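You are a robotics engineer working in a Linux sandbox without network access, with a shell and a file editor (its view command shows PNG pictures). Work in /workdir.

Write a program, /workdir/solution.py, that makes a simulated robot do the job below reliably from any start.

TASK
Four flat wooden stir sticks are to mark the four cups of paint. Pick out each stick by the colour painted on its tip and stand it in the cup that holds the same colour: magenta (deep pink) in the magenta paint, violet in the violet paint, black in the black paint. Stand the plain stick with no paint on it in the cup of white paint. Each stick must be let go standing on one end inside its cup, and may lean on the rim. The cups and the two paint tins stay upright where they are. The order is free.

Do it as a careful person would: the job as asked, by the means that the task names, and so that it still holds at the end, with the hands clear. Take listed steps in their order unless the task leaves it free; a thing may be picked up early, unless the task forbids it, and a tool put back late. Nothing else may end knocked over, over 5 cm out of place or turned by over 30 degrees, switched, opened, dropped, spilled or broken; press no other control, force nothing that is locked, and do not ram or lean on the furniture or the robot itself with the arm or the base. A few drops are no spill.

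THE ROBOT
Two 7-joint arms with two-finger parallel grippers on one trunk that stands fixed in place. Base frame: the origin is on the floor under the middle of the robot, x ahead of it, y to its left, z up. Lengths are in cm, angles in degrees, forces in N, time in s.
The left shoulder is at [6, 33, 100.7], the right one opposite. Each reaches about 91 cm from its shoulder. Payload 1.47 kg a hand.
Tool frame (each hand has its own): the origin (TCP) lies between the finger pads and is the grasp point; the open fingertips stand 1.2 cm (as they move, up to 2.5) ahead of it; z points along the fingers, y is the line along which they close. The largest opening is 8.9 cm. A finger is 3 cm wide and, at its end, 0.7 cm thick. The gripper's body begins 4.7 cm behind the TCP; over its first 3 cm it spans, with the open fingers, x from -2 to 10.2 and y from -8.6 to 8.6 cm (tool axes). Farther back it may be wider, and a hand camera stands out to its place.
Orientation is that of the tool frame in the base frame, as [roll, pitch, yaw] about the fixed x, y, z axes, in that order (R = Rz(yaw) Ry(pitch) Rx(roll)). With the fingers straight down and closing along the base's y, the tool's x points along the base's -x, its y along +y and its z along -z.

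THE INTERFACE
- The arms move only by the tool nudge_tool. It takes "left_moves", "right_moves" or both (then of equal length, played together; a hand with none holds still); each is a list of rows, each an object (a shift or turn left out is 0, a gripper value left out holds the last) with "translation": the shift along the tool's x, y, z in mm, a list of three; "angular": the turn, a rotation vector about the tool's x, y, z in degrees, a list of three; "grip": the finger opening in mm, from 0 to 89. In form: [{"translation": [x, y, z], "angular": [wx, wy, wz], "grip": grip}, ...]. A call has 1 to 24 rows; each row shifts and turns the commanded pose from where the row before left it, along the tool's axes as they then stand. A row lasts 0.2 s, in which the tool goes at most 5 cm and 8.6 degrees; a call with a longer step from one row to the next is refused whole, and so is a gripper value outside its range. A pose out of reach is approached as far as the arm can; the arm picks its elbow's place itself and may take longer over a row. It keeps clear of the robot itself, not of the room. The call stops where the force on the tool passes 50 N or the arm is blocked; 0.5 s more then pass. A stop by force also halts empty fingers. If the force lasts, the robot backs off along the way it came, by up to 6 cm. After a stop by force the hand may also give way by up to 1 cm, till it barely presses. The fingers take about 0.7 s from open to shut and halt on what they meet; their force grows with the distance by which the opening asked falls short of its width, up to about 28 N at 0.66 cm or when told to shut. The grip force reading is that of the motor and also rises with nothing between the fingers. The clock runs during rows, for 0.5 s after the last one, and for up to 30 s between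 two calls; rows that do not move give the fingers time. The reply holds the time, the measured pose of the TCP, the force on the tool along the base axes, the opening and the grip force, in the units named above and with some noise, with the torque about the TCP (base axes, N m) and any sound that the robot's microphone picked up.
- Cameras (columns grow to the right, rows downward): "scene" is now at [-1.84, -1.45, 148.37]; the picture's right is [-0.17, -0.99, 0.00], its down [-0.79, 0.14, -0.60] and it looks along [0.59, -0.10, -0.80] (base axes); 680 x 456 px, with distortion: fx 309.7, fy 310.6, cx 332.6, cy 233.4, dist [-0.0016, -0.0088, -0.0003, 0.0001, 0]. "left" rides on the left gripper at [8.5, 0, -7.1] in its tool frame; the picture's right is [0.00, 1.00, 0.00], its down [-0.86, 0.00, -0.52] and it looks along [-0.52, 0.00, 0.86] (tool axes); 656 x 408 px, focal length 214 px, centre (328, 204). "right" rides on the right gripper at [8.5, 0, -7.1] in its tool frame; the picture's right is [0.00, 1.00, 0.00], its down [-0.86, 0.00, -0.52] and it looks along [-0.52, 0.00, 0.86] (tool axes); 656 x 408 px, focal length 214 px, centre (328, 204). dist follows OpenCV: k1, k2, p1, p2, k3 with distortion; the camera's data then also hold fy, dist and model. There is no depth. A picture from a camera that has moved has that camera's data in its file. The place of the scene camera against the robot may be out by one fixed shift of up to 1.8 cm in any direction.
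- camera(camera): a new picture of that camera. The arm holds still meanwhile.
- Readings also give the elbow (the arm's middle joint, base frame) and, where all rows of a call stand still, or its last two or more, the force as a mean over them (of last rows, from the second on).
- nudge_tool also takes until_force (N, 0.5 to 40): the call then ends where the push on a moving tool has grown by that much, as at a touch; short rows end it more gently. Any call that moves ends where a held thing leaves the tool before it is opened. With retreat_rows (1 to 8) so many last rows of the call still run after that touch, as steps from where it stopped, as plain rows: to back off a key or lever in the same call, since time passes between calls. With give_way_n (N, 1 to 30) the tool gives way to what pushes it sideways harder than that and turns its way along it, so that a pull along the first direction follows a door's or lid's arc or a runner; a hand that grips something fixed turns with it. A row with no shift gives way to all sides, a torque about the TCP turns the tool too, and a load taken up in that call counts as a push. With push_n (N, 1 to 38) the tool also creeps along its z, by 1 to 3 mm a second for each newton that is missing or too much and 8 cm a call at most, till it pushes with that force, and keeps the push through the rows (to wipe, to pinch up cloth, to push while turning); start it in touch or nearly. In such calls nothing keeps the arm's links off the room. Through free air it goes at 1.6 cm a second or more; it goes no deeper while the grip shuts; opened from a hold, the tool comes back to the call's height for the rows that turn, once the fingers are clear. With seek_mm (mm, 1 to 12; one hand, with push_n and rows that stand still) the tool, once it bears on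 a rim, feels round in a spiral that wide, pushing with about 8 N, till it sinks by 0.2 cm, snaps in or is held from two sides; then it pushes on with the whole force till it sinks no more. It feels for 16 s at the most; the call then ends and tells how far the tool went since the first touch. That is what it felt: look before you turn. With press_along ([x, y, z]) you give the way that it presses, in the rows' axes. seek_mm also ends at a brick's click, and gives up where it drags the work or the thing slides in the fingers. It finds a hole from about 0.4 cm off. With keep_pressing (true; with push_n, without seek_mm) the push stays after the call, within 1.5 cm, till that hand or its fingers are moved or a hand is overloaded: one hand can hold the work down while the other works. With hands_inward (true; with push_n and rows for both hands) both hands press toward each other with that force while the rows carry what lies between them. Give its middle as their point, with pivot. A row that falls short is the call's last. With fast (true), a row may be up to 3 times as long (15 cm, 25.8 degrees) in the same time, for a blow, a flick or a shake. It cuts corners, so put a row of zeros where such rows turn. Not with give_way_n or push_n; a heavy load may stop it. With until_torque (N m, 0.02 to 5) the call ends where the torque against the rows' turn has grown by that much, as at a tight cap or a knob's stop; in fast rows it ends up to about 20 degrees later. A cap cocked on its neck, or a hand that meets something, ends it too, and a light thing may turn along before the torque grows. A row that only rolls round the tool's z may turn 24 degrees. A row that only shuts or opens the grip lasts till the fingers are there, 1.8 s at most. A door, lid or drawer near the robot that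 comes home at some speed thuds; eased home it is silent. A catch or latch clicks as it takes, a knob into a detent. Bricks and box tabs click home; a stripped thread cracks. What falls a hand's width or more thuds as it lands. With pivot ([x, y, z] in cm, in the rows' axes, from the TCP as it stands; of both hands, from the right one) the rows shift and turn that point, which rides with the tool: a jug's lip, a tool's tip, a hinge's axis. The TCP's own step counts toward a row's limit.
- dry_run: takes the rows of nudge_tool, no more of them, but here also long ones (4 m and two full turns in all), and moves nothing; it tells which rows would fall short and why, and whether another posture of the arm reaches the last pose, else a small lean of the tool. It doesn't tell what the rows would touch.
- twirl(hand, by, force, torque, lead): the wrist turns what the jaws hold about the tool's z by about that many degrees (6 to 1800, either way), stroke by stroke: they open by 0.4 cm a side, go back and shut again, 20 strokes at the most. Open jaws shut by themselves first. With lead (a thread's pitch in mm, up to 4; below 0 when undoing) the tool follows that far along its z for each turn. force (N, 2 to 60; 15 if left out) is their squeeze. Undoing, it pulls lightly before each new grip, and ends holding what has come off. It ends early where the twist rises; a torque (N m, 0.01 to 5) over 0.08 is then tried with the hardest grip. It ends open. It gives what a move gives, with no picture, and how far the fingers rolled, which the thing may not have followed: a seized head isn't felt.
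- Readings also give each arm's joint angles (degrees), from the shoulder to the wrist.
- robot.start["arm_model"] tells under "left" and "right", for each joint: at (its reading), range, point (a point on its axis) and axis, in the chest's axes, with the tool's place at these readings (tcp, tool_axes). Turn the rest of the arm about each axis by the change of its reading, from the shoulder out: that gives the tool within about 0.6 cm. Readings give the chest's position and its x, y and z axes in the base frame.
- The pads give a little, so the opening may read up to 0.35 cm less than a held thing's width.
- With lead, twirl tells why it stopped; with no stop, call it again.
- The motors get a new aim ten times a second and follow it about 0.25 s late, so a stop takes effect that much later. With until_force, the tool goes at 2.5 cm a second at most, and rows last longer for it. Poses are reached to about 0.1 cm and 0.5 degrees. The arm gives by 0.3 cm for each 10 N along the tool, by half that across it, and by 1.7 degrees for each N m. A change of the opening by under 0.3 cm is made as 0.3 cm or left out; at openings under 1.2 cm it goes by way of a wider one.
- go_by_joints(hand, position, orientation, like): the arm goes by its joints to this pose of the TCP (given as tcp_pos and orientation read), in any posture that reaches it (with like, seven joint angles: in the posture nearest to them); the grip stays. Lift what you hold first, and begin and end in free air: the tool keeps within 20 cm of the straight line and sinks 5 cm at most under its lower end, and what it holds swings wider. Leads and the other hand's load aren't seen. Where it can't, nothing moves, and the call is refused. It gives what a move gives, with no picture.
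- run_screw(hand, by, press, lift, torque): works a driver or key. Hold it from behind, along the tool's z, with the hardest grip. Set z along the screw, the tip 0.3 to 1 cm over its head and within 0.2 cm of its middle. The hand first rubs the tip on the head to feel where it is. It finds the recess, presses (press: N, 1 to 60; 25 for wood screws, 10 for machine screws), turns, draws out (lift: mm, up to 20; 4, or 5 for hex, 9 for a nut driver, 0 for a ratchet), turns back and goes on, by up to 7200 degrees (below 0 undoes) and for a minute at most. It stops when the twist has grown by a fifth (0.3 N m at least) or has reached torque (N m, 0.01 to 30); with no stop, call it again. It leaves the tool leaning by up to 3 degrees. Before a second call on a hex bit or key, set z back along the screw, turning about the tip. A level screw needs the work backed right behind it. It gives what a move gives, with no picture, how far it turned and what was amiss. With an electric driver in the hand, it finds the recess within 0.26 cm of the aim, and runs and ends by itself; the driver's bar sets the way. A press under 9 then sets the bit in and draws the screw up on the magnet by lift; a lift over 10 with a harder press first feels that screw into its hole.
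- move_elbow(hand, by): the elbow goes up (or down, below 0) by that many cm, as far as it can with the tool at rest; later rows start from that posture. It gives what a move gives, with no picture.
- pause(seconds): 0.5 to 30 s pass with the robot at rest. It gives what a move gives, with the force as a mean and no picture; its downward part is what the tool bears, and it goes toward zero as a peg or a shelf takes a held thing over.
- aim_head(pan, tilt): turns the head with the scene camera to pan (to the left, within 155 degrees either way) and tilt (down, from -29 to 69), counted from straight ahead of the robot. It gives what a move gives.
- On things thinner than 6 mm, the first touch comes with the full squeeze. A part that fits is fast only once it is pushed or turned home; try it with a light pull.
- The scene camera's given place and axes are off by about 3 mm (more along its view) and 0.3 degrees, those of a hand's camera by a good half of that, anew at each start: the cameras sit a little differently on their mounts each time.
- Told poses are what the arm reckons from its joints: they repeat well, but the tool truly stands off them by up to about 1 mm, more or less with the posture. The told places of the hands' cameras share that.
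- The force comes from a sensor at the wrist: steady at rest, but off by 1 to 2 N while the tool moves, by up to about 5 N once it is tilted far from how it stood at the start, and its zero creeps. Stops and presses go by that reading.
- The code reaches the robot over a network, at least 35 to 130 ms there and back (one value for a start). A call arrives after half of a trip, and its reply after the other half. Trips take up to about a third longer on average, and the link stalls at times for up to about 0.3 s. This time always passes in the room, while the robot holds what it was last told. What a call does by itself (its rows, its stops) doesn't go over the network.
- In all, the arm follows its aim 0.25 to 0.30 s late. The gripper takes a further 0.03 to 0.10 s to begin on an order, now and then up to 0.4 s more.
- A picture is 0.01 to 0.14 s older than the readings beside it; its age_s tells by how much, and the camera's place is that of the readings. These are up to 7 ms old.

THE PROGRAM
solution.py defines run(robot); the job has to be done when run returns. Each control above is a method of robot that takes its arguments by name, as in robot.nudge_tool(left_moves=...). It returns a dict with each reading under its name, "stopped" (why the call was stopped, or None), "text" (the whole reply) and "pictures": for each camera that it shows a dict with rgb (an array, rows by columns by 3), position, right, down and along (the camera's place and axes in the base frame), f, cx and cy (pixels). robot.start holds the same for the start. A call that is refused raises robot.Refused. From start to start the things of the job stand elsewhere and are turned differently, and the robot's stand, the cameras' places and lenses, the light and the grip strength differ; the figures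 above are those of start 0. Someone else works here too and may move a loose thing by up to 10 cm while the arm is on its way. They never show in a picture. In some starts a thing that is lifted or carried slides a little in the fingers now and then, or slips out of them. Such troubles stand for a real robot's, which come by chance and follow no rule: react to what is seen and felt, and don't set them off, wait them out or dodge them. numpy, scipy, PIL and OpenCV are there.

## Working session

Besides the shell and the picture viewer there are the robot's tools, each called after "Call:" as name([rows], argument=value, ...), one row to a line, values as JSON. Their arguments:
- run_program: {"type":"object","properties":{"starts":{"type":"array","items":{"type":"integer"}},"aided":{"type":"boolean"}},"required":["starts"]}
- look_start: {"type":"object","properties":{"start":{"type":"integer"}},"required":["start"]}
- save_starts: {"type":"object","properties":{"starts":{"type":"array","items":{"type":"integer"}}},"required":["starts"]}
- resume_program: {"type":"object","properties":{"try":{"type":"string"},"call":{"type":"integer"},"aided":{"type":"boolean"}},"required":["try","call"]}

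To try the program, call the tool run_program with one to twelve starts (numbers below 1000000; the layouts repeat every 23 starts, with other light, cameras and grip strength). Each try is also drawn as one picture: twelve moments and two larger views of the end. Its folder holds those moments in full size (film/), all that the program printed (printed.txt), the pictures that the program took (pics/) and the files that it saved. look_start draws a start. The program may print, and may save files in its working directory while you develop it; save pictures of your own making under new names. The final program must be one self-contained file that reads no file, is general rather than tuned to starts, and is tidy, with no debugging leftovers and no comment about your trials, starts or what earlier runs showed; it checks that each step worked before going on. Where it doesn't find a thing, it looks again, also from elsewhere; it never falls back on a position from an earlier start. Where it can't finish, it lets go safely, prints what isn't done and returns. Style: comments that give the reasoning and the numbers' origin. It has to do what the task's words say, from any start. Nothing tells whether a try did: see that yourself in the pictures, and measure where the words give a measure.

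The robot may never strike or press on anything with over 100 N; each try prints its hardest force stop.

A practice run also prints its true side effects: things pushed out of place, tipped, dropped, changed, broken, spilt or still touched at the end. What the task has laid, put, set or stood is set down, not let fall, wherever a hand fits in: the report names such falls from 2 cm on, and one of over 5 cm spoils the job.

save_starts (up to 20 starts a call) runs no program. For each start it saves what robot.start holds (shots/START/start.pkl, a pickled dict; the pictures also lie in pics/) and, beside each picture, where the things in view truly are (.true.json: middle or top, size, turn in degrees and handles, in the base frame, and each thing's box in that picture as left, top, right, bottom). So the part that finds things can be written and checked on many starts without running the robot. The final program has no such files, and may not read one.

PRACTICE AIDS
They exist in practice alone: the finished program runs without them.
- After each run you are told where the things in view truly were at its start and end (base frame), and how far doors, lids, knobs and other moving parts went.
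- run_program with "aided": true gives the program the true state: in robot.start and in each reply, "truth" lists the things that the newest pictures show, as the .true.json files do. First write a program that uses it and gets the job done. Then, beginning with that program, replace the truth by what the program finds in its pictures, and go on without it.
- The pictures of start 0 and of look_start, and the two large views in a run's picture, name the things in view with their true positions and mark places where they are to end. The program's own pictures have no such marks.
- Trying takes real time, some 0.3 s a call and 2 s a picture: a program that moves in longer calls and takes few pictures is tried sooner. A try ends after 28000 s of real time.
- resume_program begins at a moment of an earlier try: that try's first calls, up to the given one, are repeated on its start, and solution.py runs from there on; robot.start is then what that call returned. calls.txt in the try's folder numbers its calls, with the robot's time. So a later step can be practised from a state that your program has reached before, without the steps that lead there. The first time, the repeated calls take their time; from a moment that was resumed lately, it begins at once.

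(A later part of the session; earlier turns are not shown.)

View /workdir/runs/025_start132/film.png

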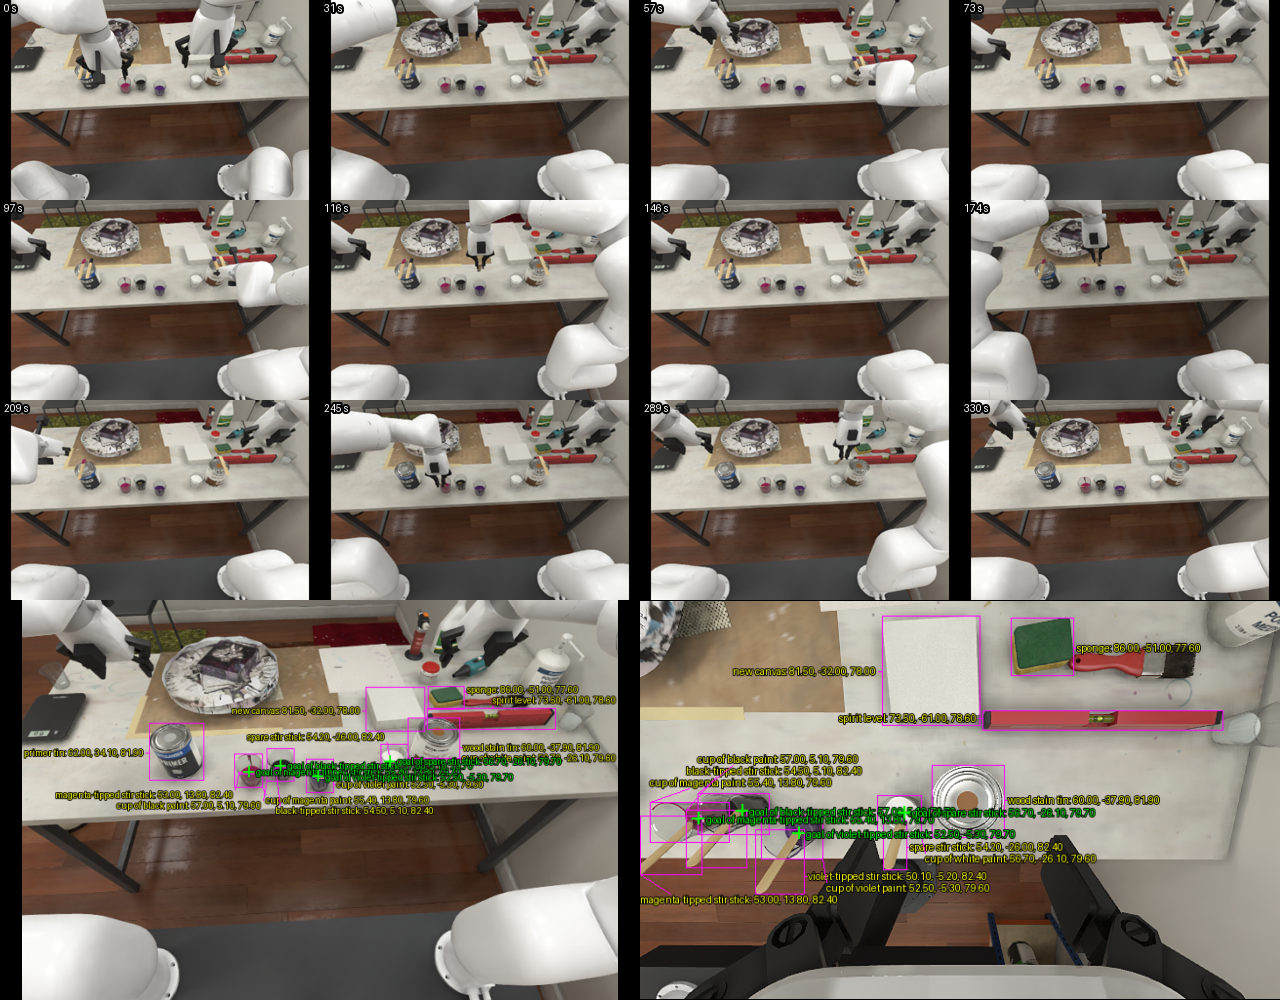

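View /workdir/runs/025_start136/film.png

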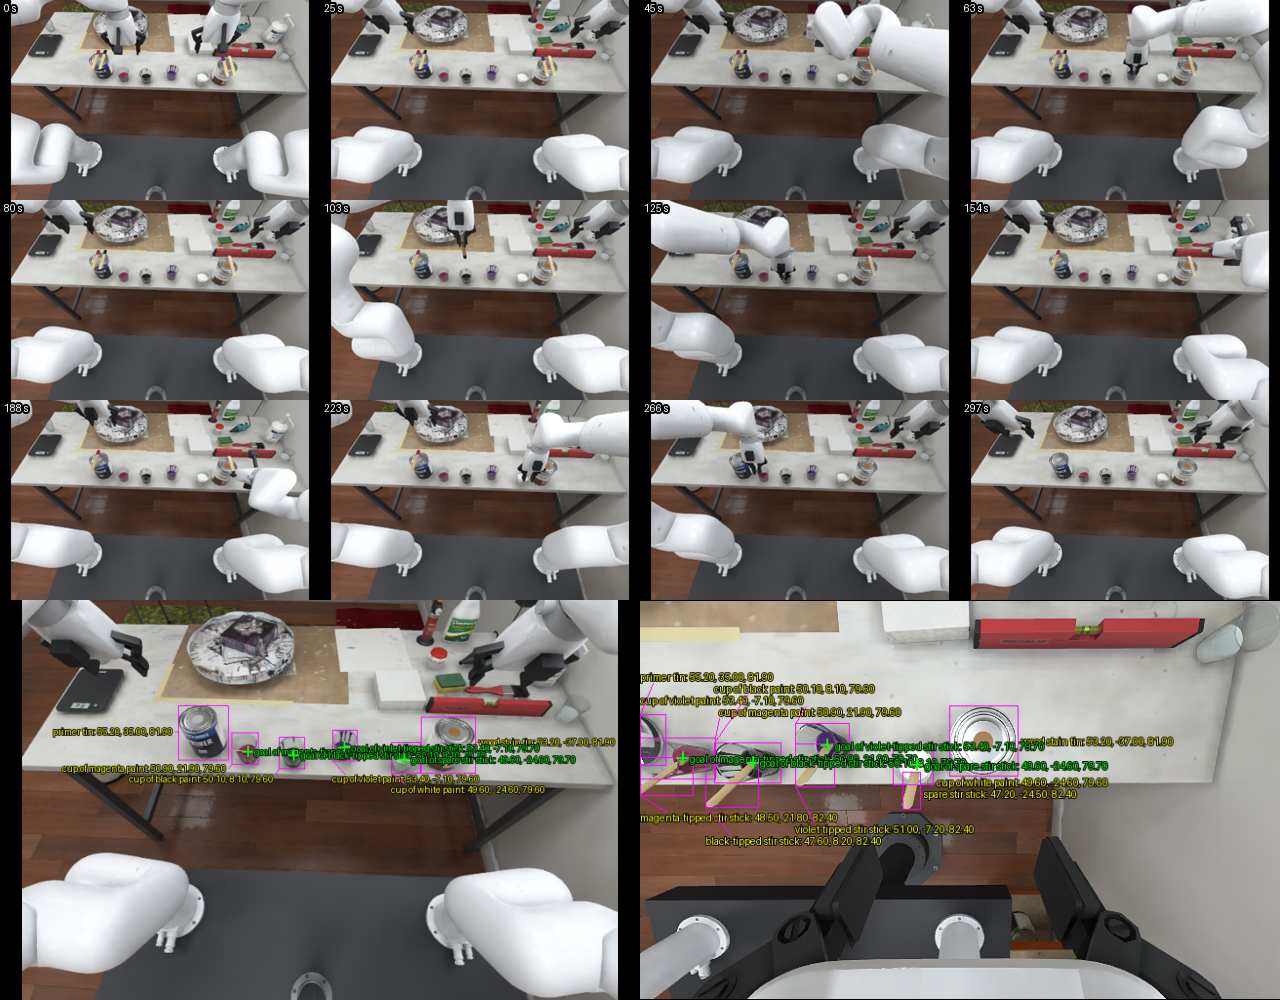

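```bash
cd /workdir && md5sum solution.py runs/025_start138/solution.py && sed -n 1,380p solution.py
```

```text
dec6d3c14b40388c83c3369ea80b10b1  solution.py
dec6d3c14b40388c83c3369ea80b10b1  runs/025_start138/solution.py
"""Stand four stir sticks in the cups of paint that match their tips.

A stick is pinched by its edges near one end, with the fingers slanted against
it.  Tipping the hand then points the stick down at nearly the lean in which it
rests in a cup, so that it can be set on the cup's floor and let go there.
Everything is measured with the hand cameras, and again just before each touch.

Lengths are in cm, angles in degrees, forces in N, all in the base frame.
"""
from dataclasses import dataclass, replace
from itertools import cycle, product

import cv2
import numpy as np
from scipy.spatial.transform import Rotation

# Sizes of the things.  Their places, and the table's height, are measured.
STICK_LENGTH, STICK_WIDTH, STICK_THICKNESS = 15.0, 1.8, 0.2
TIN_RADIUS, TIN_HEIGHT = 5.4, 11.8
CUP_HEIGHT, CUP_RIM_RADIUS, CUP_FOOT_RADIUS = 7.1, 3.5, 2.5
CUP_FLOOR = 0.4                     # inner floor above the table
PAINTS = ("magenta", "violet", "black", "white")    # "white" also names the plain stick

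# A stick rests with its foot against one wall and its face on the opposite rim, which
# makes 38 degrees from upright.  It is set down 0.5 cm short of both, so as not to shove
# the light cup, and has only that little way to settle.
REST_LEAN, REST_FOOT = 38.0, 2.15
SET_LEAN, SET_FOOT = 32.5, 1.65

AREA_LOW, AREA_HIGH = (28.0, -70.0), (78.0, 56.0)   # where the arms can work
# A stick in plain view scores CLEAR or more (up to 0.9), and a partly hidden one LIKELY.
# Clutter can reach 0.5, so a new find has to do better than a stick that is only confirmed.
LIKELY, NEW_FIND, CLEAR = 0.5, 0.56, 0.69

# The gripper, in tool axes.
FINGER_TIP = 2.47                   # nearly shut fingers end this far ahead of the TCP
FINGER_HALF = 1.5                   # half a finger's breadth
FULLY_OPEN = 8.9
UP = np.array([0.0, 0.0, 1.0])


class Trouble(Exception):
    """A step didn't work out: the hand withdraws, and the job looks again."""


def unit(v):
    return v / np.linalg.norm(v, axis=-1, keepdims=True)


def heading(angle):
    return np.array([np.cos(np.radians(angle)), np.sin(np.radians(angle)), 0.0])


def bearing(v):
    return float(np.degrees(np.arctan2(v[1], v[0])))


def wrap(angle):
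    return (angle + 180.0) % 360.0 - 180.0


def gripper_boxes(opening):
    """Boxes (low corner, high corner) round the hand, in tool axes."""
    boxes = [((-13.0, -13.0, -31.0), (13.0, 13.0, -19.0)),  # wrist, whichever way it is bent
             ((-3.8, -5.0, -19.0), (3.8, 5.0, -8.0)),       # body
             ((2.0, -2.3, -11.0), (10.2, 2.3, -4.7)),       # camera
             ((-2.0, -5.0, -8.0), (2.0, 5.0, -4.7))]        # palm
    # The fingers swing on 5.5 cm links, so the tips draw back as they open.
    tip = FINGER_TIP - 5.5 + np.sqrt(5.5 ** 2 - (opening / 2 - 0.9) ** 2)
    # A finger thickens in steps from its 0.7 cm tip to its linkage.
    for thickness, front, back in ((4.1, 5.0, 11.0), (2.6, 3.6, 5.0), (1.4, 1.6, 3.6), (0.75, 0.0, 1.6)):
        for side in (-1, 1):
            inner, outer = side * opening / 2, side * (opening / 2 + thickness)
            boxes.append(((-FINGER_HALF, min(inner, outer), tip - back),
                          (FINGER_HALF, max(inner, outer), tip - front)))
    return np.array(boxes)


def corners(box):
    return np.array(list(product(*zip(*box))))


# ---------------------------------------------------------------- pictures

# Colours are kept as (brightness, red - green, yellow - blue).  Things differ from the
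# table in hue far more than in brightness, so the two hue parts count 2.5-fold.
HUE_GAIN = 2.5
OPPONENT = np.array([[1 / 3, 1 / 3, 1 / 3], [HUE_GAIN, -HUE_GAIN, 0],
                     [HUE_GAIN / 2, HUE_GAIN / 2, -HUE_GAIN]], np.float32)


def ramp(values, low, high):
    return np.clip((values - low) / (high - low), 0, 1)


class View:
    """A hand camera's picture, as layers that can be sampled at points of the room.

    colour: scaled so that the pale table top reads (1, 0, 0).
    tint:   the same, but hardly changed by shade or overexposure.
    wood:   1 for bare wood, 0 for the table, metal, paint and the brown floor.
    """

    def __init__(self, picture, tcp, rotation, opening):
        self.origin = np.array(picture["position"], float)
        self.axes = np.array([picture["right"], picture["down"], picture["along"]], float)
        self.focal = float(picture["f"])
        self.centre = np.array([picture["cx"], picture["cy"]], float) - 0.5   # OpenCV's pixel middles
        rgb = picture["rgb"].astype(np.float32)

        # The hand's own fingers and palm hide the lower middle of the picture.
        free = np.ones(rgb.shape[:2], np.float32)
        for box in gripper_boxes(opening)[3:]:
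            ahead = np.maximum(corners(box), (-np.inf, -np.inf, -6.5))      # the rest is behind the lens
            pixels = self.project(tcp + ahead @ rotation.T)
            cv2.fillConvexPoly(free, cv2.convexHull(np.round(pixels).astype(np.int32)), 0.0)
        self.free = cv2.erode(free, np.ones((5, 5)), borderValue=0)

        # The table is the largest pale, colourless thing in any of these views.
        pixels = rgb[::3, ::3][self.free[::3, ::3] > 0]
        brightness = pixels.mean(1)
        pale = (np.ptp(pixels, axis=1) < 0.25 * pixels.max(1)) & (brightness >= np.percentile(brightness, 60))
        white = np.median(pixels[pale] if pale.any() else pixels, axis=0)
        balanced = np.minimum(rgb / white, 255 / white.max())               # burnt-out patches stay white
        self.colour = cv2.GaussianBlur(balanced @ OPPONENT.T, (0, 0), 0.6)

        light = self.colour[..., 0] + 0.08                                  # keeps grain in the dark small
        red, yellow = (self.colour[..., k] / light for k in (1, 2))
        # Where red and green run into the sensor's limit, as little as 40 % of the hue is left.
        gain = 1 + 1.5 * ramp(cv2.GaussianBlur(rgb[..., :2].mean(2), (0, 0), 0.6), 235, 252)
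        self.tint = np.dstack([np.log(light) / 2, gain * red, gain * yellow])
        # Wood reads about (0.4, 0.8) in red and yellow.  Only glare takes it down to a third
        # of that, whereas black paint in warm light is as yellow as that third.
        least = 0.3 - 0.2 * ramp(light, 0.5, 0.8)
        self.wood = (ramp(gain * yellow - least, 0, 0.18) * ramp(yellow, 1.35, 1.1)
                     * ramp(red - np.maximum(yellow, 0.6), 0, -0.25) * ramp(light, 0.15, 0.25))

    def project(self, points):
        local = (points - self.origin) @ self.axes.T
        return self.centre + self.focal * local[..., :2] / np.maximum(local[..., 2:], 0.5)

    def at(self, points, *layers):
        """These layers' values at the points, and whether the view is free there."""
        pixels = np.clip(self.project(points), -9, 9999).reshape(-1, 2).astype(np.float32)
        rows = np.concatenate([pixels, np.zeros((-len(pixels) % 1024, 2), np.float32)]).reshape(-1, 1024, 2)
        *values, free = (cv2.remap(layer, rows, None, cv2.INTER_LINEAR).reshape(-1, *layer.shape[2:])[:len(pixels)]
                         .reshape(*points.shape[:-1], *layer.shape[2:]) for layer in (*layers, self.free))
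        return *values, free > 0.99


def plane_grid(low, high, z, cell, pad=0):
    """Points of a level plane, with `pad` more cells all round; rows run along x, columns along y."""
    ticks = [low[k] + cell * np.arange(-pad, round((high[k] - low[k]) / cell) + 1 + pad) for k in (0, 1)]
    x, y = np.meshgrid(*ticks, indexing="ij")
    return np.dstack([x, y, np.full_like(x, z)])


def peaks(score, radius, least):
    """Indices of a map's maxima that reach `least`, best first and `radius` cells apart."""
    score, found = score.copy(), []
    while score.max() >= least:
        row, column = np.unravel_index(score.argmax(), score.shape)
        score[max(row - radius, 0):row + radius + 1, max(column - radius, 0):column + radius + 1] = -np.inf
        found.append((row, column))
    return found


def paint_at(views, points):
    """The paint that covers a third of these points in some view, else "white".

    A lamp's glare whitens any paint but never darkens one, so one view is proof.
    """
    best, share = "white", 1 / 3
    for view in views:
        colour, free = view.at(points, view.colour)
        light, red, yellow = np.moveaxis(colour, -1, 0)
        # Out of the glare they read (0.45, 1.2, 0), (0.4, 0.35, -0.6) and (0.2, 0, 0).
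        for paint, match in (("magenta", (red > 0.5) & (np.abs(yellow) < 0.25)),
                             ("violet", (red > 0.12) & (yellow < -0.35)),
                             ("black", (light < 0.45) & (np.hypot(red, yellow) < 0.15))):
            if np.mean(match & free) > share:
                best, share = paint, np.mean(match & free)
    return best


def table_height(views):
    """The level at which the views agree best: the table carries most of the pattern."""
    def agreement(z, cell):
        grid = plane_grid(AREA_LOW, AREA_HIGH, z, cell)
        slopes = []
        for view in views:
            colour, free = view.at(grid, view.colour)
            # The views stand side by side, so only change along y tells of height.
            slope = np.gradient(cv2.GaussianBlur(colour, (0, 0), 0.3 / cell), cell, axis=1)
            free = cv2.erode(free.astype(np.float32), np.ones((int(2 / cell),) * 2))
            slopes.append(free[..., None] * slope / (np.linalg.norm(slope, axis=2, keepdims=True) + 0.05))
        return (sum(slopes) ** 2).sum() / sum((slope ** 2).sum() for slope in slopes)

    rough = max(np.arange(60.0, 92.0), key=lambda z: agreement(z, 0.4))
    fine = max(rough + np.arange(-1, 1.01, 0.2), key=lambda z: agreement(z, 0.25))
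    return fine - 0.25                  # flat things that lie on the table raise the result


# ---------------------------------------------------------------- cups and tins

@dataclass
class Vessel:
    """A cup or a tin."""
    foot: np.ndarray                # middle of its base, on the table
    radius: float
    height: float
    paint: str = None
    level: float = None             # of the paint, above the table

    def offset(self, points):
        """Level distance of points from the axis."""
        return np.linalg.norm(points[..., :2] - self.foot[:2], axis=-1)

    def distance(self, points):
        """Distance of points from the cylinder round it, below 0 inside."""
        out, over = self.offset(points) - self.radius, points[..., 2] - self.foot[2] - self.height
        return np.hypot(np.maximum(out, 0), np.maximum(over, 0)) + np.minimum(np.maximum(out, over), 0)

    def outline(self):
        """Points on that cylinder's top and wall."""
        rings = [(share * self.radius, self.height) for share in (0.3, 0.55, 0.8)]
        rings += [(self.radius, height) for height in np.arange(self.height, 0, -1.5)]
        ways = np.array([heading(angle) for angle in range(0, 360, 6)])
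        return np.vstack([self.foot + radius * ways + height * UP for radius, height in rings])


def edges(view, grid, cell):
    """Weight (0 to 1), direction and visibility of the edges that a view shows on a plane.

    Faint edges (clear plastic, white paint on a pale table) count almost as much as strong
    ones, and glare that turns a dark surface bright doesn't change them.
    """
    colour, free = view.at(grid, view.colour)
    pixel = abs(grid[0, 0, 2] - view.origin[2]) / view.focal / cell     # its size in cells
    colour = cv2.GaussianBlur(colour * np.float32([1, 0.4, 0.4]), (0, 0), max(0.5, 0.6 * pixel))
    dx, dy = np.gradient(colour, axis=(0, 1))
    xx, yy, xy = (dx * dx).sum(2), (dy * dy).sum(2), (dx * dy).sum(2)
    strength = np.sqrt(xx + yy) + 1e-6
    window = np.ones((2 * round(max(1.0, 1.5 * pixel)) + 1,) * 2)
    # A crest stands above the strength beside it; a smooth patch of glare has none.
    beside = cv2.erode(strength, np.ones((len(window) + 2,) * 2))
    crest = (strength / cv2.dilate(strength, window)) ** 2 * (1 - beside / strength)
    grain = 0.015 / max(pixel, 0.7)     # slope that camera grain alone gives
    free = cv2.erode(free.astype(np.float32), window)
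    return free * crest * strength / (strength + grain), np.arctan2(2 * xy, xx - yy) / 2, free


def ring_score(views, low, high, z, radii, cell):
    """For each place on a plane, how much of a ring round it shows edges that run along it."""
    pad = int(np.ceil(radii[-1] / cell)) + 2
    grid = plane_grid(low, high, z, cell, pad)
    dx, dy = np.mgrid[-pad:pad + 1, -pad:pad + 1].astype(np.float32)
    radius, angle = np.hypot(dx, dy) * cell, np.arctan2(dy, dx)
    ring = np.maximum(0, 1 - np.abs(radius - np.clip(radius, radii[0], radii[-1])) / max(cell, 0.12))
    ring = (ring / ring.sum()).astype(np.float32)
    fields = [edges(view, grid, cell) for view in views]
    # Four harmonics add up to a test that passes edges within about 15 degrees of the ring.
    found = sum(cv2.filter2D(sum(weight * wave(k * turn) for weight, turn, _ in fields), -1, ring * wave(k * angle))
                for k in (2, 4, 6, 8) for wave in (np.cos, np.sin)) / 4
    # A blocked view doesn't spoil the others, but a single glimpse is not enough.
    seen = np.maximum(cv2.filter2D(sum(free for *_, free in fields), -1, ring), 0.75 * min(len(views), 2))
    return (found / seen)[pad:-pad, pad:-pad], grid[pad:-pad, pad:-pad]


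def find_cups(views, table, low=AREA_LOW, high=AREA_HIGH, levels=np.arange(1.5, 6.6, 0.5), cell=0.2, least=0.24):
    """Cups, best first: a rim with the edge of the paint at one of these levels below it.

    In plain view a cup scores 0.3 to 0.7, and the best of a whole table's clutter 0.2.
    """
    rim, grid = ring_score(views, low, high, table + CUP_HEIGHT, [CUP_RIM_RADIUS], cell)
    radii = np.interp(levels, [0, CUP_HEIGHT], [CUP_FOOT_RADIUS, CUP_RIM_RADIUS]) - 0.12    # inside the wall
    discs = np.array([ring_score(views, low, high, table + level, [radius], cell)[0]
                      for level, radius in zip(levels, radii)])
    cups = []
    for index in peaks(rim + discs.max(0), round(6 / cell), least):
        foot, level = np.append(grid[index][:2], table), levels[discs.argmax(0)[index]]
        paint = paint_at(views, plane_grid(foot - 1.6, foot + 1.6, table + level, 0.3))
        cups.append(Vessel(foot, CUP_RIM_RADIUS, CUP_HEIGHT, paint, level))
    return cups


def find_tins(views, table):
    """The two tins, by the grooves round their lids."""
    # The lid lies a little under the rim, and the table's height may be 0.4 cm off.
    scores, grids = zip(*(ring_score(views, AREA_LOW, AREA_HIGH, table + TIN_HEIGHT + dz, [3.6, TIN_RADIUS], 0.2)
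                          for dz in (-0.9, -0.45, 0.0)))
    score = np.max(scores, 0)
    return [Vessel(np.append(grids[0][index][:2], table), TIN_RADIUS, TIN_HEIGHT)
            for index in peaks(score, 50, 0.055)[:2]]       # clutter scores about 0.03, lids 0.08 or more


# ---------------------------------------------------------------- sticks

@dataclass
class Stick:
    centre: np.ndarray
    along: np.ndarray               # toward the painted tip
    across: np.ndarray
    paint: str = None
    score: float = 0.0

    def at(self, length, width=0.0):
        """Points on the stick, counted from its middle."""
        return self.centre + np.multiply.outer(length, self.along) + np.multiply.outer(width, self.across)

    def distance(self, points):
        local = (points - self.centre) @ np.array([self.along, self.across, np.cross(self.along, self.across)]).T
        half = np.array([STICK_LENGTH, STICK_WIDTH, STICK_THICKNESS]) / 2
        return np.linalg.norm(np.maximum(np.abs(local) - half, 0), axis=-1)

    def outline(self):
        lengths = np.linspace(-0.5, 0.5, 38) * STICK_LENGTH
        return np.vstack([self.at(lengths, side * STICK_WIDTH / 2) for side in (-1, 0, 1)])

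    def levelled(self):
        """One that slopes by under 6 degrees lies flat; the rest is measuring error."""
        if abs(self.along[2]) > 0.1:
            return self
        way = bearing(self.along)
        return replace(self, along=heading(way), across=heading(way + 90))

    def stands_in(self, cup):
        """Its lower end is on the cup's floor and its upper end stands out above the rim."""
        low, high = sorted(self.at(np.array([-0.5, 0.5]) * STICK_LENGTH), key=lambda end: end[2])
        return cup.offset(low) < cup.radius and low[2] < cup.foot[2] + 2 and high[2] > cup.foot[2] + cup.height + 2

    def moved(self, rotation, shift):
        return replace(self, centre=rotation @ self.centre + shift,
                       along=rotation @ self.along, across=rotation @ self.across)


def hidden(view, points, vessels):
    """Whether points lie in a cup or behind a tin."""
    result = np.zeros(points.shape[:-1], bool)
    for vessel in vessels:
        depth = vessel.foot[2] + vessel.height - 0.7 - points[..., 2]
        if vessel.paint:
            result |= (depth > 0) & (vessel.offset(points) < vessel.radius)
        else:
            sight = view.origin - points
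            nearest = ((vessel.foot - points) * sight)[..., :2].sum(-1) / ((sight[..., :2] ** 2).sum(-1) + 1e-6)
            share = np.clip(nearest, 0, np.maximum(depth / sight[..., 2], 0))
            result |= (depth > 0) & (vessel.offset(points + share[..., None] * sight) < vessel.radius)
    return result


def stick_score(views, vessels, paint, centre, along, across, gap):
    """How well each of many poses (rows of the arrays) fits a stick in the views, 0 to 1.

    Pairs of probes straddle its outline, `gap` to either side.  A pair scores if the two
    differ and the inner one is wood or, at the tip, has the tip's one colour.
    With `paint` None, that tip may be painted or plain.
    """
    half = STICK_LENGTH / 2
    # The ends are rounded, and the paint reaches 3 to 4.3 cm up from the tip.
    stations = np.array([*np.linspace(-6.4, 2.9, 8), 5.2, 6.4, -half, half])
    bare = (stations < 4) | (paint == "white")
    side = np.abs(stations) < half
    weight = np.where(side, 1.0, 2.5)       # the ends alone fix the lengthwise place
    # Probe order: station, side of the stick, inner or outer.
    lengths = stations[:, None, None] + (np.sign(stations) * ~side)[:, None, None] * [[-gap, gap], [-gap, gap]]
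    widths = np.where(side[:, None], STICK_WIDTH / 2 + np.array([-gap, gap]), 0.15)[:, None] * [[-1], [1]]
    probes = (centre[:, None, None, None] + lengths[..., None] * along[:, None, None, None]
              + widths[..., None] * across[:, None, None, None]).astype(np.float32)
    total = seen = 0
    for view in views:
        tint, wood, free = view.at(probes, view.tint, view.wood)
        inner, outer, wood = tint[..., 0, :], tint[..., 1, :], wood[..., 0]
        contrast = np.linalg.norm(inner - outer, axis=-1)
        like_tip = ramp(np.linalg.norm(inner - inner[:, -3:-2].mean(2, keepdims=True), axis=-1), 0.7, 0.25)
        own = np.where(bare[:, None], wood, like_tip * (1 - wood if paint else 1))
        visible = free.all((2, 3)) & ~hidden(view, probes[:, :, 0, 0], vessels)
        total = total + visible * (own * contrast / (contrast + 0.15)).min(2)
        seen = seen + visible
    # A geometric mean over the stations, so that a missing end or tip costs dearly.  A pose
```

```bash
cd /workdir && sed -n 380,740p solution.py
```

```text
    # A geometric mean over the stations, so that a missing end or tip costs dearly.  A pose
    # that is mostly out of sight must not win on the little that shows.
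    weight = weight * np.minimum(seen / min(len(views), 2), 1)
    mean = np.exp((weight * np.log(total / np.maximum(seen, 1) + 0.05)).sum(1) / (weight.sum(1) + 1e-6))
    return mean * np.interp(weight.sum(1), [0, 6.5, 15], [0, 0.85, 1])


def fit_stick(views, vessels, stick, spread, pivot=0.0):
    """Improve a pose by rounds of random trials that close in on the best ones.

    spread: how far it may be off along, across and square to its face (cm), and in its
    swing and tilt (degrees) about the point `pivot` cm from its middle.
    """
    axes = np.array([stick.along, stick.across, np.cross(stick.along, stick.across)])

    def poses(trials):
        steps = trials * spread
        turn = (Rotation.from_rotvec(np.radians(steps[:, 3:4]) * axes[2])
                * Rotation.from_rotvec(np.radians(steps[:, 4:5]) * axes[1]))
        along = turn.apply(stick.along)
        return stick.at(pivot) + steps[:, :3] @ axes - pivot * along, along, turn.apply(stick.across)

    # The probes begin a quarter of the width from the outline and end 1.3 pixels from it.
    pixel = min(np.linalg.norm(stick.centre - view.origin) / view.focal for view in views)
    random = np.random.default_rng(0)
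    mean, covariance = np.zeros(5), np.eye(5)
    for gap in np.geomspace(STICK_WIDTH / 4, 1.3 * pixel, 6)[[0, 0, 1, 2, 3, 4, 5, 5]]:
        trials = random.multivariate_normal(mean, covariance, 600)
        score = stick_score(views, vessels, stick.paint, *poses(trials), gap) - 0.004 * (trials ** 2).sum(1)
        best = trials[np.argsort(-score)[:30]]
        mean, covariance = best.mean(0), 1.5 * np.cov(best.T) + 1e-5 * np.eye(5)
    # One gap for all final scores, so that near and far views can share their thresholds.
    pose = poses(mean[None])
    return Stick(*(part[0] for part in pose), stick.paint, stick_score(views, vessels, stick.paint, *pose, 0.4)[0])


def best_pose(views, vessels, centre, along):
    """The best of many poses in which the stick's width is level."""
    across = unit(np.cross(UP, along))
    best = np.argmax(stick_score(views, vessels, None, centre, along, across, STICK_WIDTH / 4))
    return Stick(centre[best], along[best], across[best])


def stick_in_cup(views, vessels, cup):
    """The best fit for a stick that stands in this cup and leans on its rim."""
    ways = np.array([heading(angle) for angle in range(0, 360, 5)])
    feet = cup.foot + CUP_FLOOR * UP + REST_FOOT * ways
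    down = [np.sin(lean) * ways - np.cos(lean) * UP for lean in np.radians(REST_LEAN + np.array([-4, 0, 4]))]
    rough = best_pose(views, vessels, np.vstack([feet - STICK_LENGTH / 2 * d for d in down]), np.vstack(down))
    return fit_stick(views, vessels, rough, (0.4, 0.4, 0.4, 5, 3))


def supported(centre, along, table, vessels):
    """Which poses bear on the table or a vessel on both sides of their middle, clear of the tins."""
    points = centre[:, None] + np.linspace(-0.5, 0.5, 15)[:, None] * STICK_LENGTH * along[:, None]
    slack = 0.9                         # twice the error of a height seen from the survey
    touch, sunk = points[..., 2] < table + slack, points[..., 2] < table - slack
    for vessel in vessels:
        gap = vessel.distance(points)
        touch |= gap < slack
        sunk |= (gap < -slack) & (vessel.paint is None)
    return touch[:, :8].any(1) & touch[:, 7:].any(1) & ~sunk.any(1)


def wooden_bars(view, z):
    """Strips of wood with none beside them, as (strength, point, direction) on a plane."""
    cell = 0.25
    grid = plane_grid(AREA_LOW, AREA_HIGH, z, cell)
    wood = np.multiply(*view.at(grid, view.wood))
    dx, dy = np.mgrid[-16:17, -16:17] * cell
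    ways = [heading(angle) for angle in range(0, 180, 5)]
    scores = []
    for way in ways:
        length, width = dx * way[0] + dy * way[1], dy * way[0] - dx * way[1]
        strips = [np.float32((np.abs(length) < 3) * np.maximum(0, 0.7 - np.abs(width - at))) for at in (0, -1.7, 1.7)]
        middle, *flanks = (cv2.filter2D(wood, -1, strip / strip.sum()) for strip in strips)
        scores.append(middle - 0.5 * sum(flanks) - 0.25 * np.maximum(*flanks))
    score, which = np.max(scores, 0), np.argmax(scores, 0)
    return [(score[index], grid[index], ways[which[index]]) for index in peaks(score, 14, 0.45)]


def stick_on_bar(views, table, vessels, view, point, way):
    """The best fit for a stick that shows as this bar in one of the views, if there is any.

    The bar fixes the plane through the lens that holds the stick.  All heights of its two
    ends are tried, both ways round, and each part of the wood as the bar's middle.
    """
    heights = table + np.arange(0.1, STICK_LENGTH - 1, TIN_HEIGHT / 14)     # meets the tins' lids too
    bare, tip, middle, sign = (part.ravel() for part in np.meshgrid(heights, heights, np.arange(-5, 5.1, 0.5), (-1, 1)))
    sight, rise = point - view.origin, (tip - bare) / STICK_LENGTH
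    upward = -unit(sight - (sight @ way) * way)
    climb = np.clip(rise / upward[2], -1, 1)
    along = np.outer(sign * np.sqrt(1 - climb ** 2), way) + np.outer(climb, upward)
    on_bar = view.origin + np.outer(((bare + tip) / 2 + middle * rise - view.origin[2]) / sight[2], sight)
    centre = on_bar - middle[:, None] * along
    possible = supported(centre, along, table, vessels)
    if not possible.any():
        return None
    rough = best_pose(views, vessels, centre[possible], along[possible])
    return fit_stick(views, vessels, rough, (0.7, 0.5, 0.5, 4, 3))


def named(views, vessels, stick):
    """The stick with the paint that its tip shows, or None where that can't be told."""
    tip = stick.at(np.linspace(5.2, 6.9, 8))
    paint = paint_at(views, tip)
    if paint == "white":
        bare = [np.mean(np.multiply(*view.at(tip, view.wood)) * ~hidden(view, tip, vessels)) for view in views]
        paint = "white" if max(bare) > 0.7 else None
    return replace(stick, paint=paint)


def find_sticks(views, table, vessels, known):
    """Sticks that stand, lie or lean anywhere in the views, apart from the known ones; best first."""
    # A standing stick's tip is under the paint, so its colour stays open.
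    fits = [stick_in_cup(views, vessels, cup) for cup in vessels if cup.paint]
    bars = [(*bar, view) for view in views for bar in wooden_bars(view, table + TIN_HEIGHT / 2)]
    for _, point, way, view in sorted(bars, key=lambda bar: -bar[0])[:80]:
        ray = view.origin + np.outer(np.linspace(0.5, 1.5, 100), point - view.origin)
        explained = [*known, *(stick for stick in fits if stick.score > CLEAR)]
        if all(stick.distance(ray).min() > 0.5 for stick in explained):
            if stick := stick_on_bar(views, table, vessels, view, point, way):
                fits.append(named(views, vessels, stick))
    found = []
    for stick in sorted(fits, key=lambda stick: -stick.score):
        middle = stick.at(np.array([-3, 0, 3]))
        if (stick.score > NEW_FIND and supported(stick.centre[None], stick.along[None], table, vessels)[0]
                and all(np.median(other.distance(middle)) > 0.8 for other in (*known, *found))):
            found.append(stick)
    return found


# ---------------------------------------------------------------- the arms

@dataclass
class Pose:
    """A pose of the hand in which the fingers close along a level line."""
    tcp: np.ndarray
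    azimuth: float                  # the way that the camera's side of the hand faces
    pitch: float                    # of the fingers below that way; 90 is straight down

    @property
    def rotation(self):
        cos, sin = np.cos(np.radians(self.pitch)), np.sin(np.radians(self.pitch))
        way = heading(self.azimuth)
        return np.column_stack([sin * way + cos * UP, heading(self.azimuth - 90), cos * way - sin * UP])

    def shifted(self, shift):
        return replace(self, tcp=self.tcp + shift)

    def at_height(self, z):
        return self.shifted((z - self.tcp[2]) * UP)


class Arm:
    # Elbow up and the last joint in the middle of its range, for a hand that faces ahead.
    EASY_JOINTS = [10, -30, -5, 135, -5, 60, 5]

    def __init__(self, robot, hand):
        self.robot, self.hand, self.readings = robot, hand, robot.start
        self.side = 1 if hand == "left" else -1
        self.shoulder = (np.array(robot.start["chest position"])
                         + np.array(robot.start["arm_model"][hand]["point"][0]) @ np.array(robot.start["chest axes"]))

    @property
    def tcp(self):
        return np.array(self.readings[f"{self.hand}_tcp_pos"], float)

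    @property
    def rotation(self):
        return Rotation.from_euler("xyz", self.readings[f"{self.hand}_orientation"], degrees=True).as_matrix()

    @property
    def opening(self):
        return self.readings[f"{self.hand}_width"]

    @property
    def pose(self):
        x, y, _ = self.rotation.T
        azimuth = bearing(y) + 90
        return Pose(self.tcp, azimuth, np.degrees(np.arctan2(x @ heading(azimuth), x[2])))

    def has_stick(self):
        return abs(self.opening - STICK_WIDTH) < 0.4       # the pads give by up to 0.35 cm

    def rows(self, poses, step, turn):
        """Rows that lead from where the hand is through these poses."""
        def unwound(pose):
            # The wrist's stop lies where the camera faces the shoulder: never turn through that.
            outward = bearing(pose.tcp - self.shoulder)
            return np.array([*pose.tcp, outward + wrap(pose.azimuth - outward), pose.pitch])

        rows, tcp, rotation = [], self.tcp, self.rotation
        stops = [unwound(pose) for pose in (self.pose, *poses)]
        for start, end in zip(stops, stops[1:]):
            count = np.ceil(max(np.linalg.norm((end - start)[:3]) / step, np.linalg.norm((end - start)[3:]) / turn, 1))
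            for values in np.linspace(start, end, int(count) + 1)[1:]:
                pose = Pose(values[:3], *values[3:])
                angular = Rotation.from_matrix(rotation.T @ pose.rotation).as_rotvec(degrees=True)
                rows.append({"translation": (10 * (pose.tcp - tcp) @ rotation).tolist(), "angular": angular.tolist()})
                tcp, rotation = pose.tcp, pose.rotation
        return rows

    def reaches(self, *poses):
        for pose in poses:
            # By the arm's model the wrist lies 24.6 cm behind the TCP and 7.6 cm aside, and
            # gets 65 cm from the shoulder.  This spares the question for hopeless poses.
            x, y, z = (pose.tcp - self.shoulder) @ pose.rotation - (0, 0, 24.6)
            if np.hypot(np.hypot(x, y) - 7.6, z) > 64:
                return False
        try:
            reply = self.robot.dry_run(**{f"{self.hand}_moves": self.rows(poses, 15, 25)})
        except self.robot.Refused:
            return False
        return "every row is in reach" in reply["text"]

    def move(self, pose, step=3.5, touch=None):
        """Go straight to a pose, `step` cm a row.  With `touch` (N), stop at a touch and say so."""
        guard = {"until_force": touch} if touch else {}
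        rows = self.rows([pose], step, 7.0)
        for first in range(0, len(rows), 24):
            self.readings = self.robot.nudge_tool(**{f"{self.hand}_moves": rows[first:first + 24]}, **guard)
            stopped = self.readings["stopped"]
            if stopped and touch and "as much as was asked" in stopped:
                return True
            if stopped:
                raise Trouble(stopped)
        if np.linalg.norm(self.tcp - pose.tcp) > 1.0:
            raise Trouble(f"the {self.hand} hand fell short of its aim")
        return False

    def feel_way(self, pose):
        """Go to a pose among the things.  3 N lies just above the force reading's error in motion."""
        if self.move(pose, 0.8, touch=3.0):
            raise Trouble(f"the {self.hand} hand met something on its way")

    def set_down(self, pose):
        """Creep down toward a pose until the held stick bears on something.

        Half a millimetre a row keeps the reading steady enough to feel 1 N.  That is still
        close to its noise, so a touch counts only when it comes twice at the same height.
        """
        heights = [np.inf]
        while self.move(pose, 0.05, touch=1.0):
            if abs(self.tcp[2] - heights[-1]) < 0.2 or len(heights) > 5:
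                return
            heights.append(self.tcp[2])
            self.move(self.pose.shifted(0.4 * UP))

    def settle_at(self, pose):
        """Go to a pose high above the table, and bring the joints into their easy posture."""
        orientation = Rotation.from_matrix(pose.rotation).as_euler("xyz", degrees=True)
        try:
            self.readings = self.robot.go_by_joints(hand=self.hand, position=pose.tcp.tolist(),
                                                    orientation=orientation.tolist(), like=self.EASY_JOINTS)
        except self.robot.Refused:
            self.move(pose)
        if self.readings["stopped"]:
            raise Trouble(self.readings["stopped"])

    def grip(self, opening):
        self.readings = self.robot.nudge_tool(**{f"{self.hand}_moves": [{"grip": 10 * opening}]})
        if self.opening < opening - 0.5:
            raise Trouble(f"the {self.hand} hand didn't open")

    def look(self):
        picture = self.robot.camera(camera=self.hand)["pictures"][self.hand]
        return View(picture, self.tcp, self.rotation, self.opening)


def clearance(pose, opening, table, things, lifts):
    """The least room round the hand at these heights over a pose.

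    The bulkier a part, the less exact its box, so more room is asked for it.
    """
    boxes = gripper_boxes(opening)
    allowance = np.array([1.0, 1.0, 1.0, 1.0, 0.4, 0.4, 0.2, 0.2, 0.0, 0.0, 0.0, 0.0])
    points = np.vstack([thing.outline() for thing in things])
    points = points[np.linalg.norm(points - pose.tcp, axis=1) < 30]
    lowest = np.array([(corners(box) @ pose.rotation[2]).min() for box in boxes])
    room = (pose.tcp[2] + min(lifts) + lowest - table - allowance).min()
    for lift in lifts:
        local = ((points - pose.tcp - lift * UP) @ pose.rotation)[:, None]
        gaps = np.linalg.norm(local - np.clip(local, boxes[:, 0], boxes[:, 1]), axis=2) - allowance
        room = gaps.min(initial=room)
    return room


@dataclass
class Grasp:
    """A pinch on a stick's edges, with one corner of the fingertips level with its underside."""
    end: int                        # -1 is the bare end, +1 the painted one
    slant: float                    # between the fingers and the stick
    inset: float                    # of that corner from the end
    deep: bool
    opening: float

    def pose(self, stick):
        # Where the end is free below, the upper corner goes to the stick and the whole pad holds
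        # it.  Else the lower corner stands on what the stick lies on: a flat fingertip would ride
        # over the 2 mm edge.
        corner = np.array([FINGER_HALF if self.deep else -FINGER_HALF, 0, FINGER_TIP])
        forward = -self.end * stick.along
        pose = Pose(stick.at(self.end * (STICK_LENGTH / 2 - self.inset)) - STICK_THICKNESS / 2 * UP,
                    bearing(forward), self.slant - np.degrees(np.arcsin(forward[2])))
        return pose.shifted(-pose.rotation @ corner)

    def held(self, stick):
        """The stick in tool axes, once it is in the fingers."""
        pose = self.pose(stick)
        return stick.moved(pose.rotation.T, -pose.tcp @ pose.rotation)

    def cost(self, stick):
        """Best: the whole pad, a clean end, a slant at which the camera sees the far end well."""
        on_paint = self.end > 0 and stick.paint != "white"
        return (4 * (not self.deep) + 3 * on_paint
                + abs(self.slant - 46) / 10 + abs(self.inset - 2) / 2 - self.opening)


# The sticks lie 2.2 cm apart: opened to 3.3 cm, a 0.7 cm finger goes down the middle of that gap.
OPENINGS = (3.3, 2.6)
GRASPS = [Grasp(end, slant, 1.8, True, opening) for end, slant, opening in product((-1, 1), (46, 50, 56), OPENINGS)]
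GRASPS += [Grasp(end, slant, inset, False, opening)
           for end, slant, inset, opening in product((-1, 1), (50, 58, 66, 74), (2.0, 3.0, 4.0, 5.0), OPENINGS)]


def setting_pose(held, cup, azimuth):
    """The pose in which the held stick's free end stands on the cup's floor."""
    down = held.along * np.sign(held.along @ held.centre)
    pose = Pose(np.zeros(3), azimuth, np.degrees(np.arctan2(down[0], down[2])) + 90 - SET_LEAN)
    foot = cup.foot + CUP_FLOOR * UP + SET_FOOT * heading(bearing(pose.rotation @ down))
    return pose.shifted(foot - pose.rotation @ (held.centre + STICK_LENGTH / 2 * down))


# ---------------------------------------------------------------- the job

# The hands look down from this far out from the robot's middle, two places each; at that
# height their pictures overlap and cover the whole area.
LOOKOUTS = {"left": (32.0, 8.0), "right": (-40.0, -15.0)}
LOOKOUT_X, LOOKOUT_Z, LOOKOUT_PITCH = 47.0, 112.0, 68.0
LOOKOUT_SHIFTS = ((0, 0, 0), (8, -7, -2), (-3, 7, 0), (13, 3, -3))     # to look again from elsewhere
# A held stick hangs up to 16 cm under the TCP, and tins and standing sticks are 12.2 cm tall.
CARRY = 29.5
# From this far beyond its place the camera sees the stick's tip beside the cup, not on paint
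# of its own colour.
STAND_OFF = 6.0
# Heights found from the lookouts may be 1.1 cm off, and the held stick's foot by 0.5 cm more.
DOUBT = 1.6
TRIES = 6


class Job:
    def __init__(self, robot):
        self.robot = robot
        self.arms = [Arm(robot, "left"), Arm(robot, "right")]
        self.table, self.views = None, []
        self.tins, self.cups, self.sticks = [], {}, {}
        self.shifts = cycle(LOOKOUT_SHIFTS)
        self.decoys = []            # other things that look like a stick
        self.misses = []            # (paint, end, inset) of the pinches that came up empty
        self.placed = set()         # paints whose stick was set down and seen to stand
```

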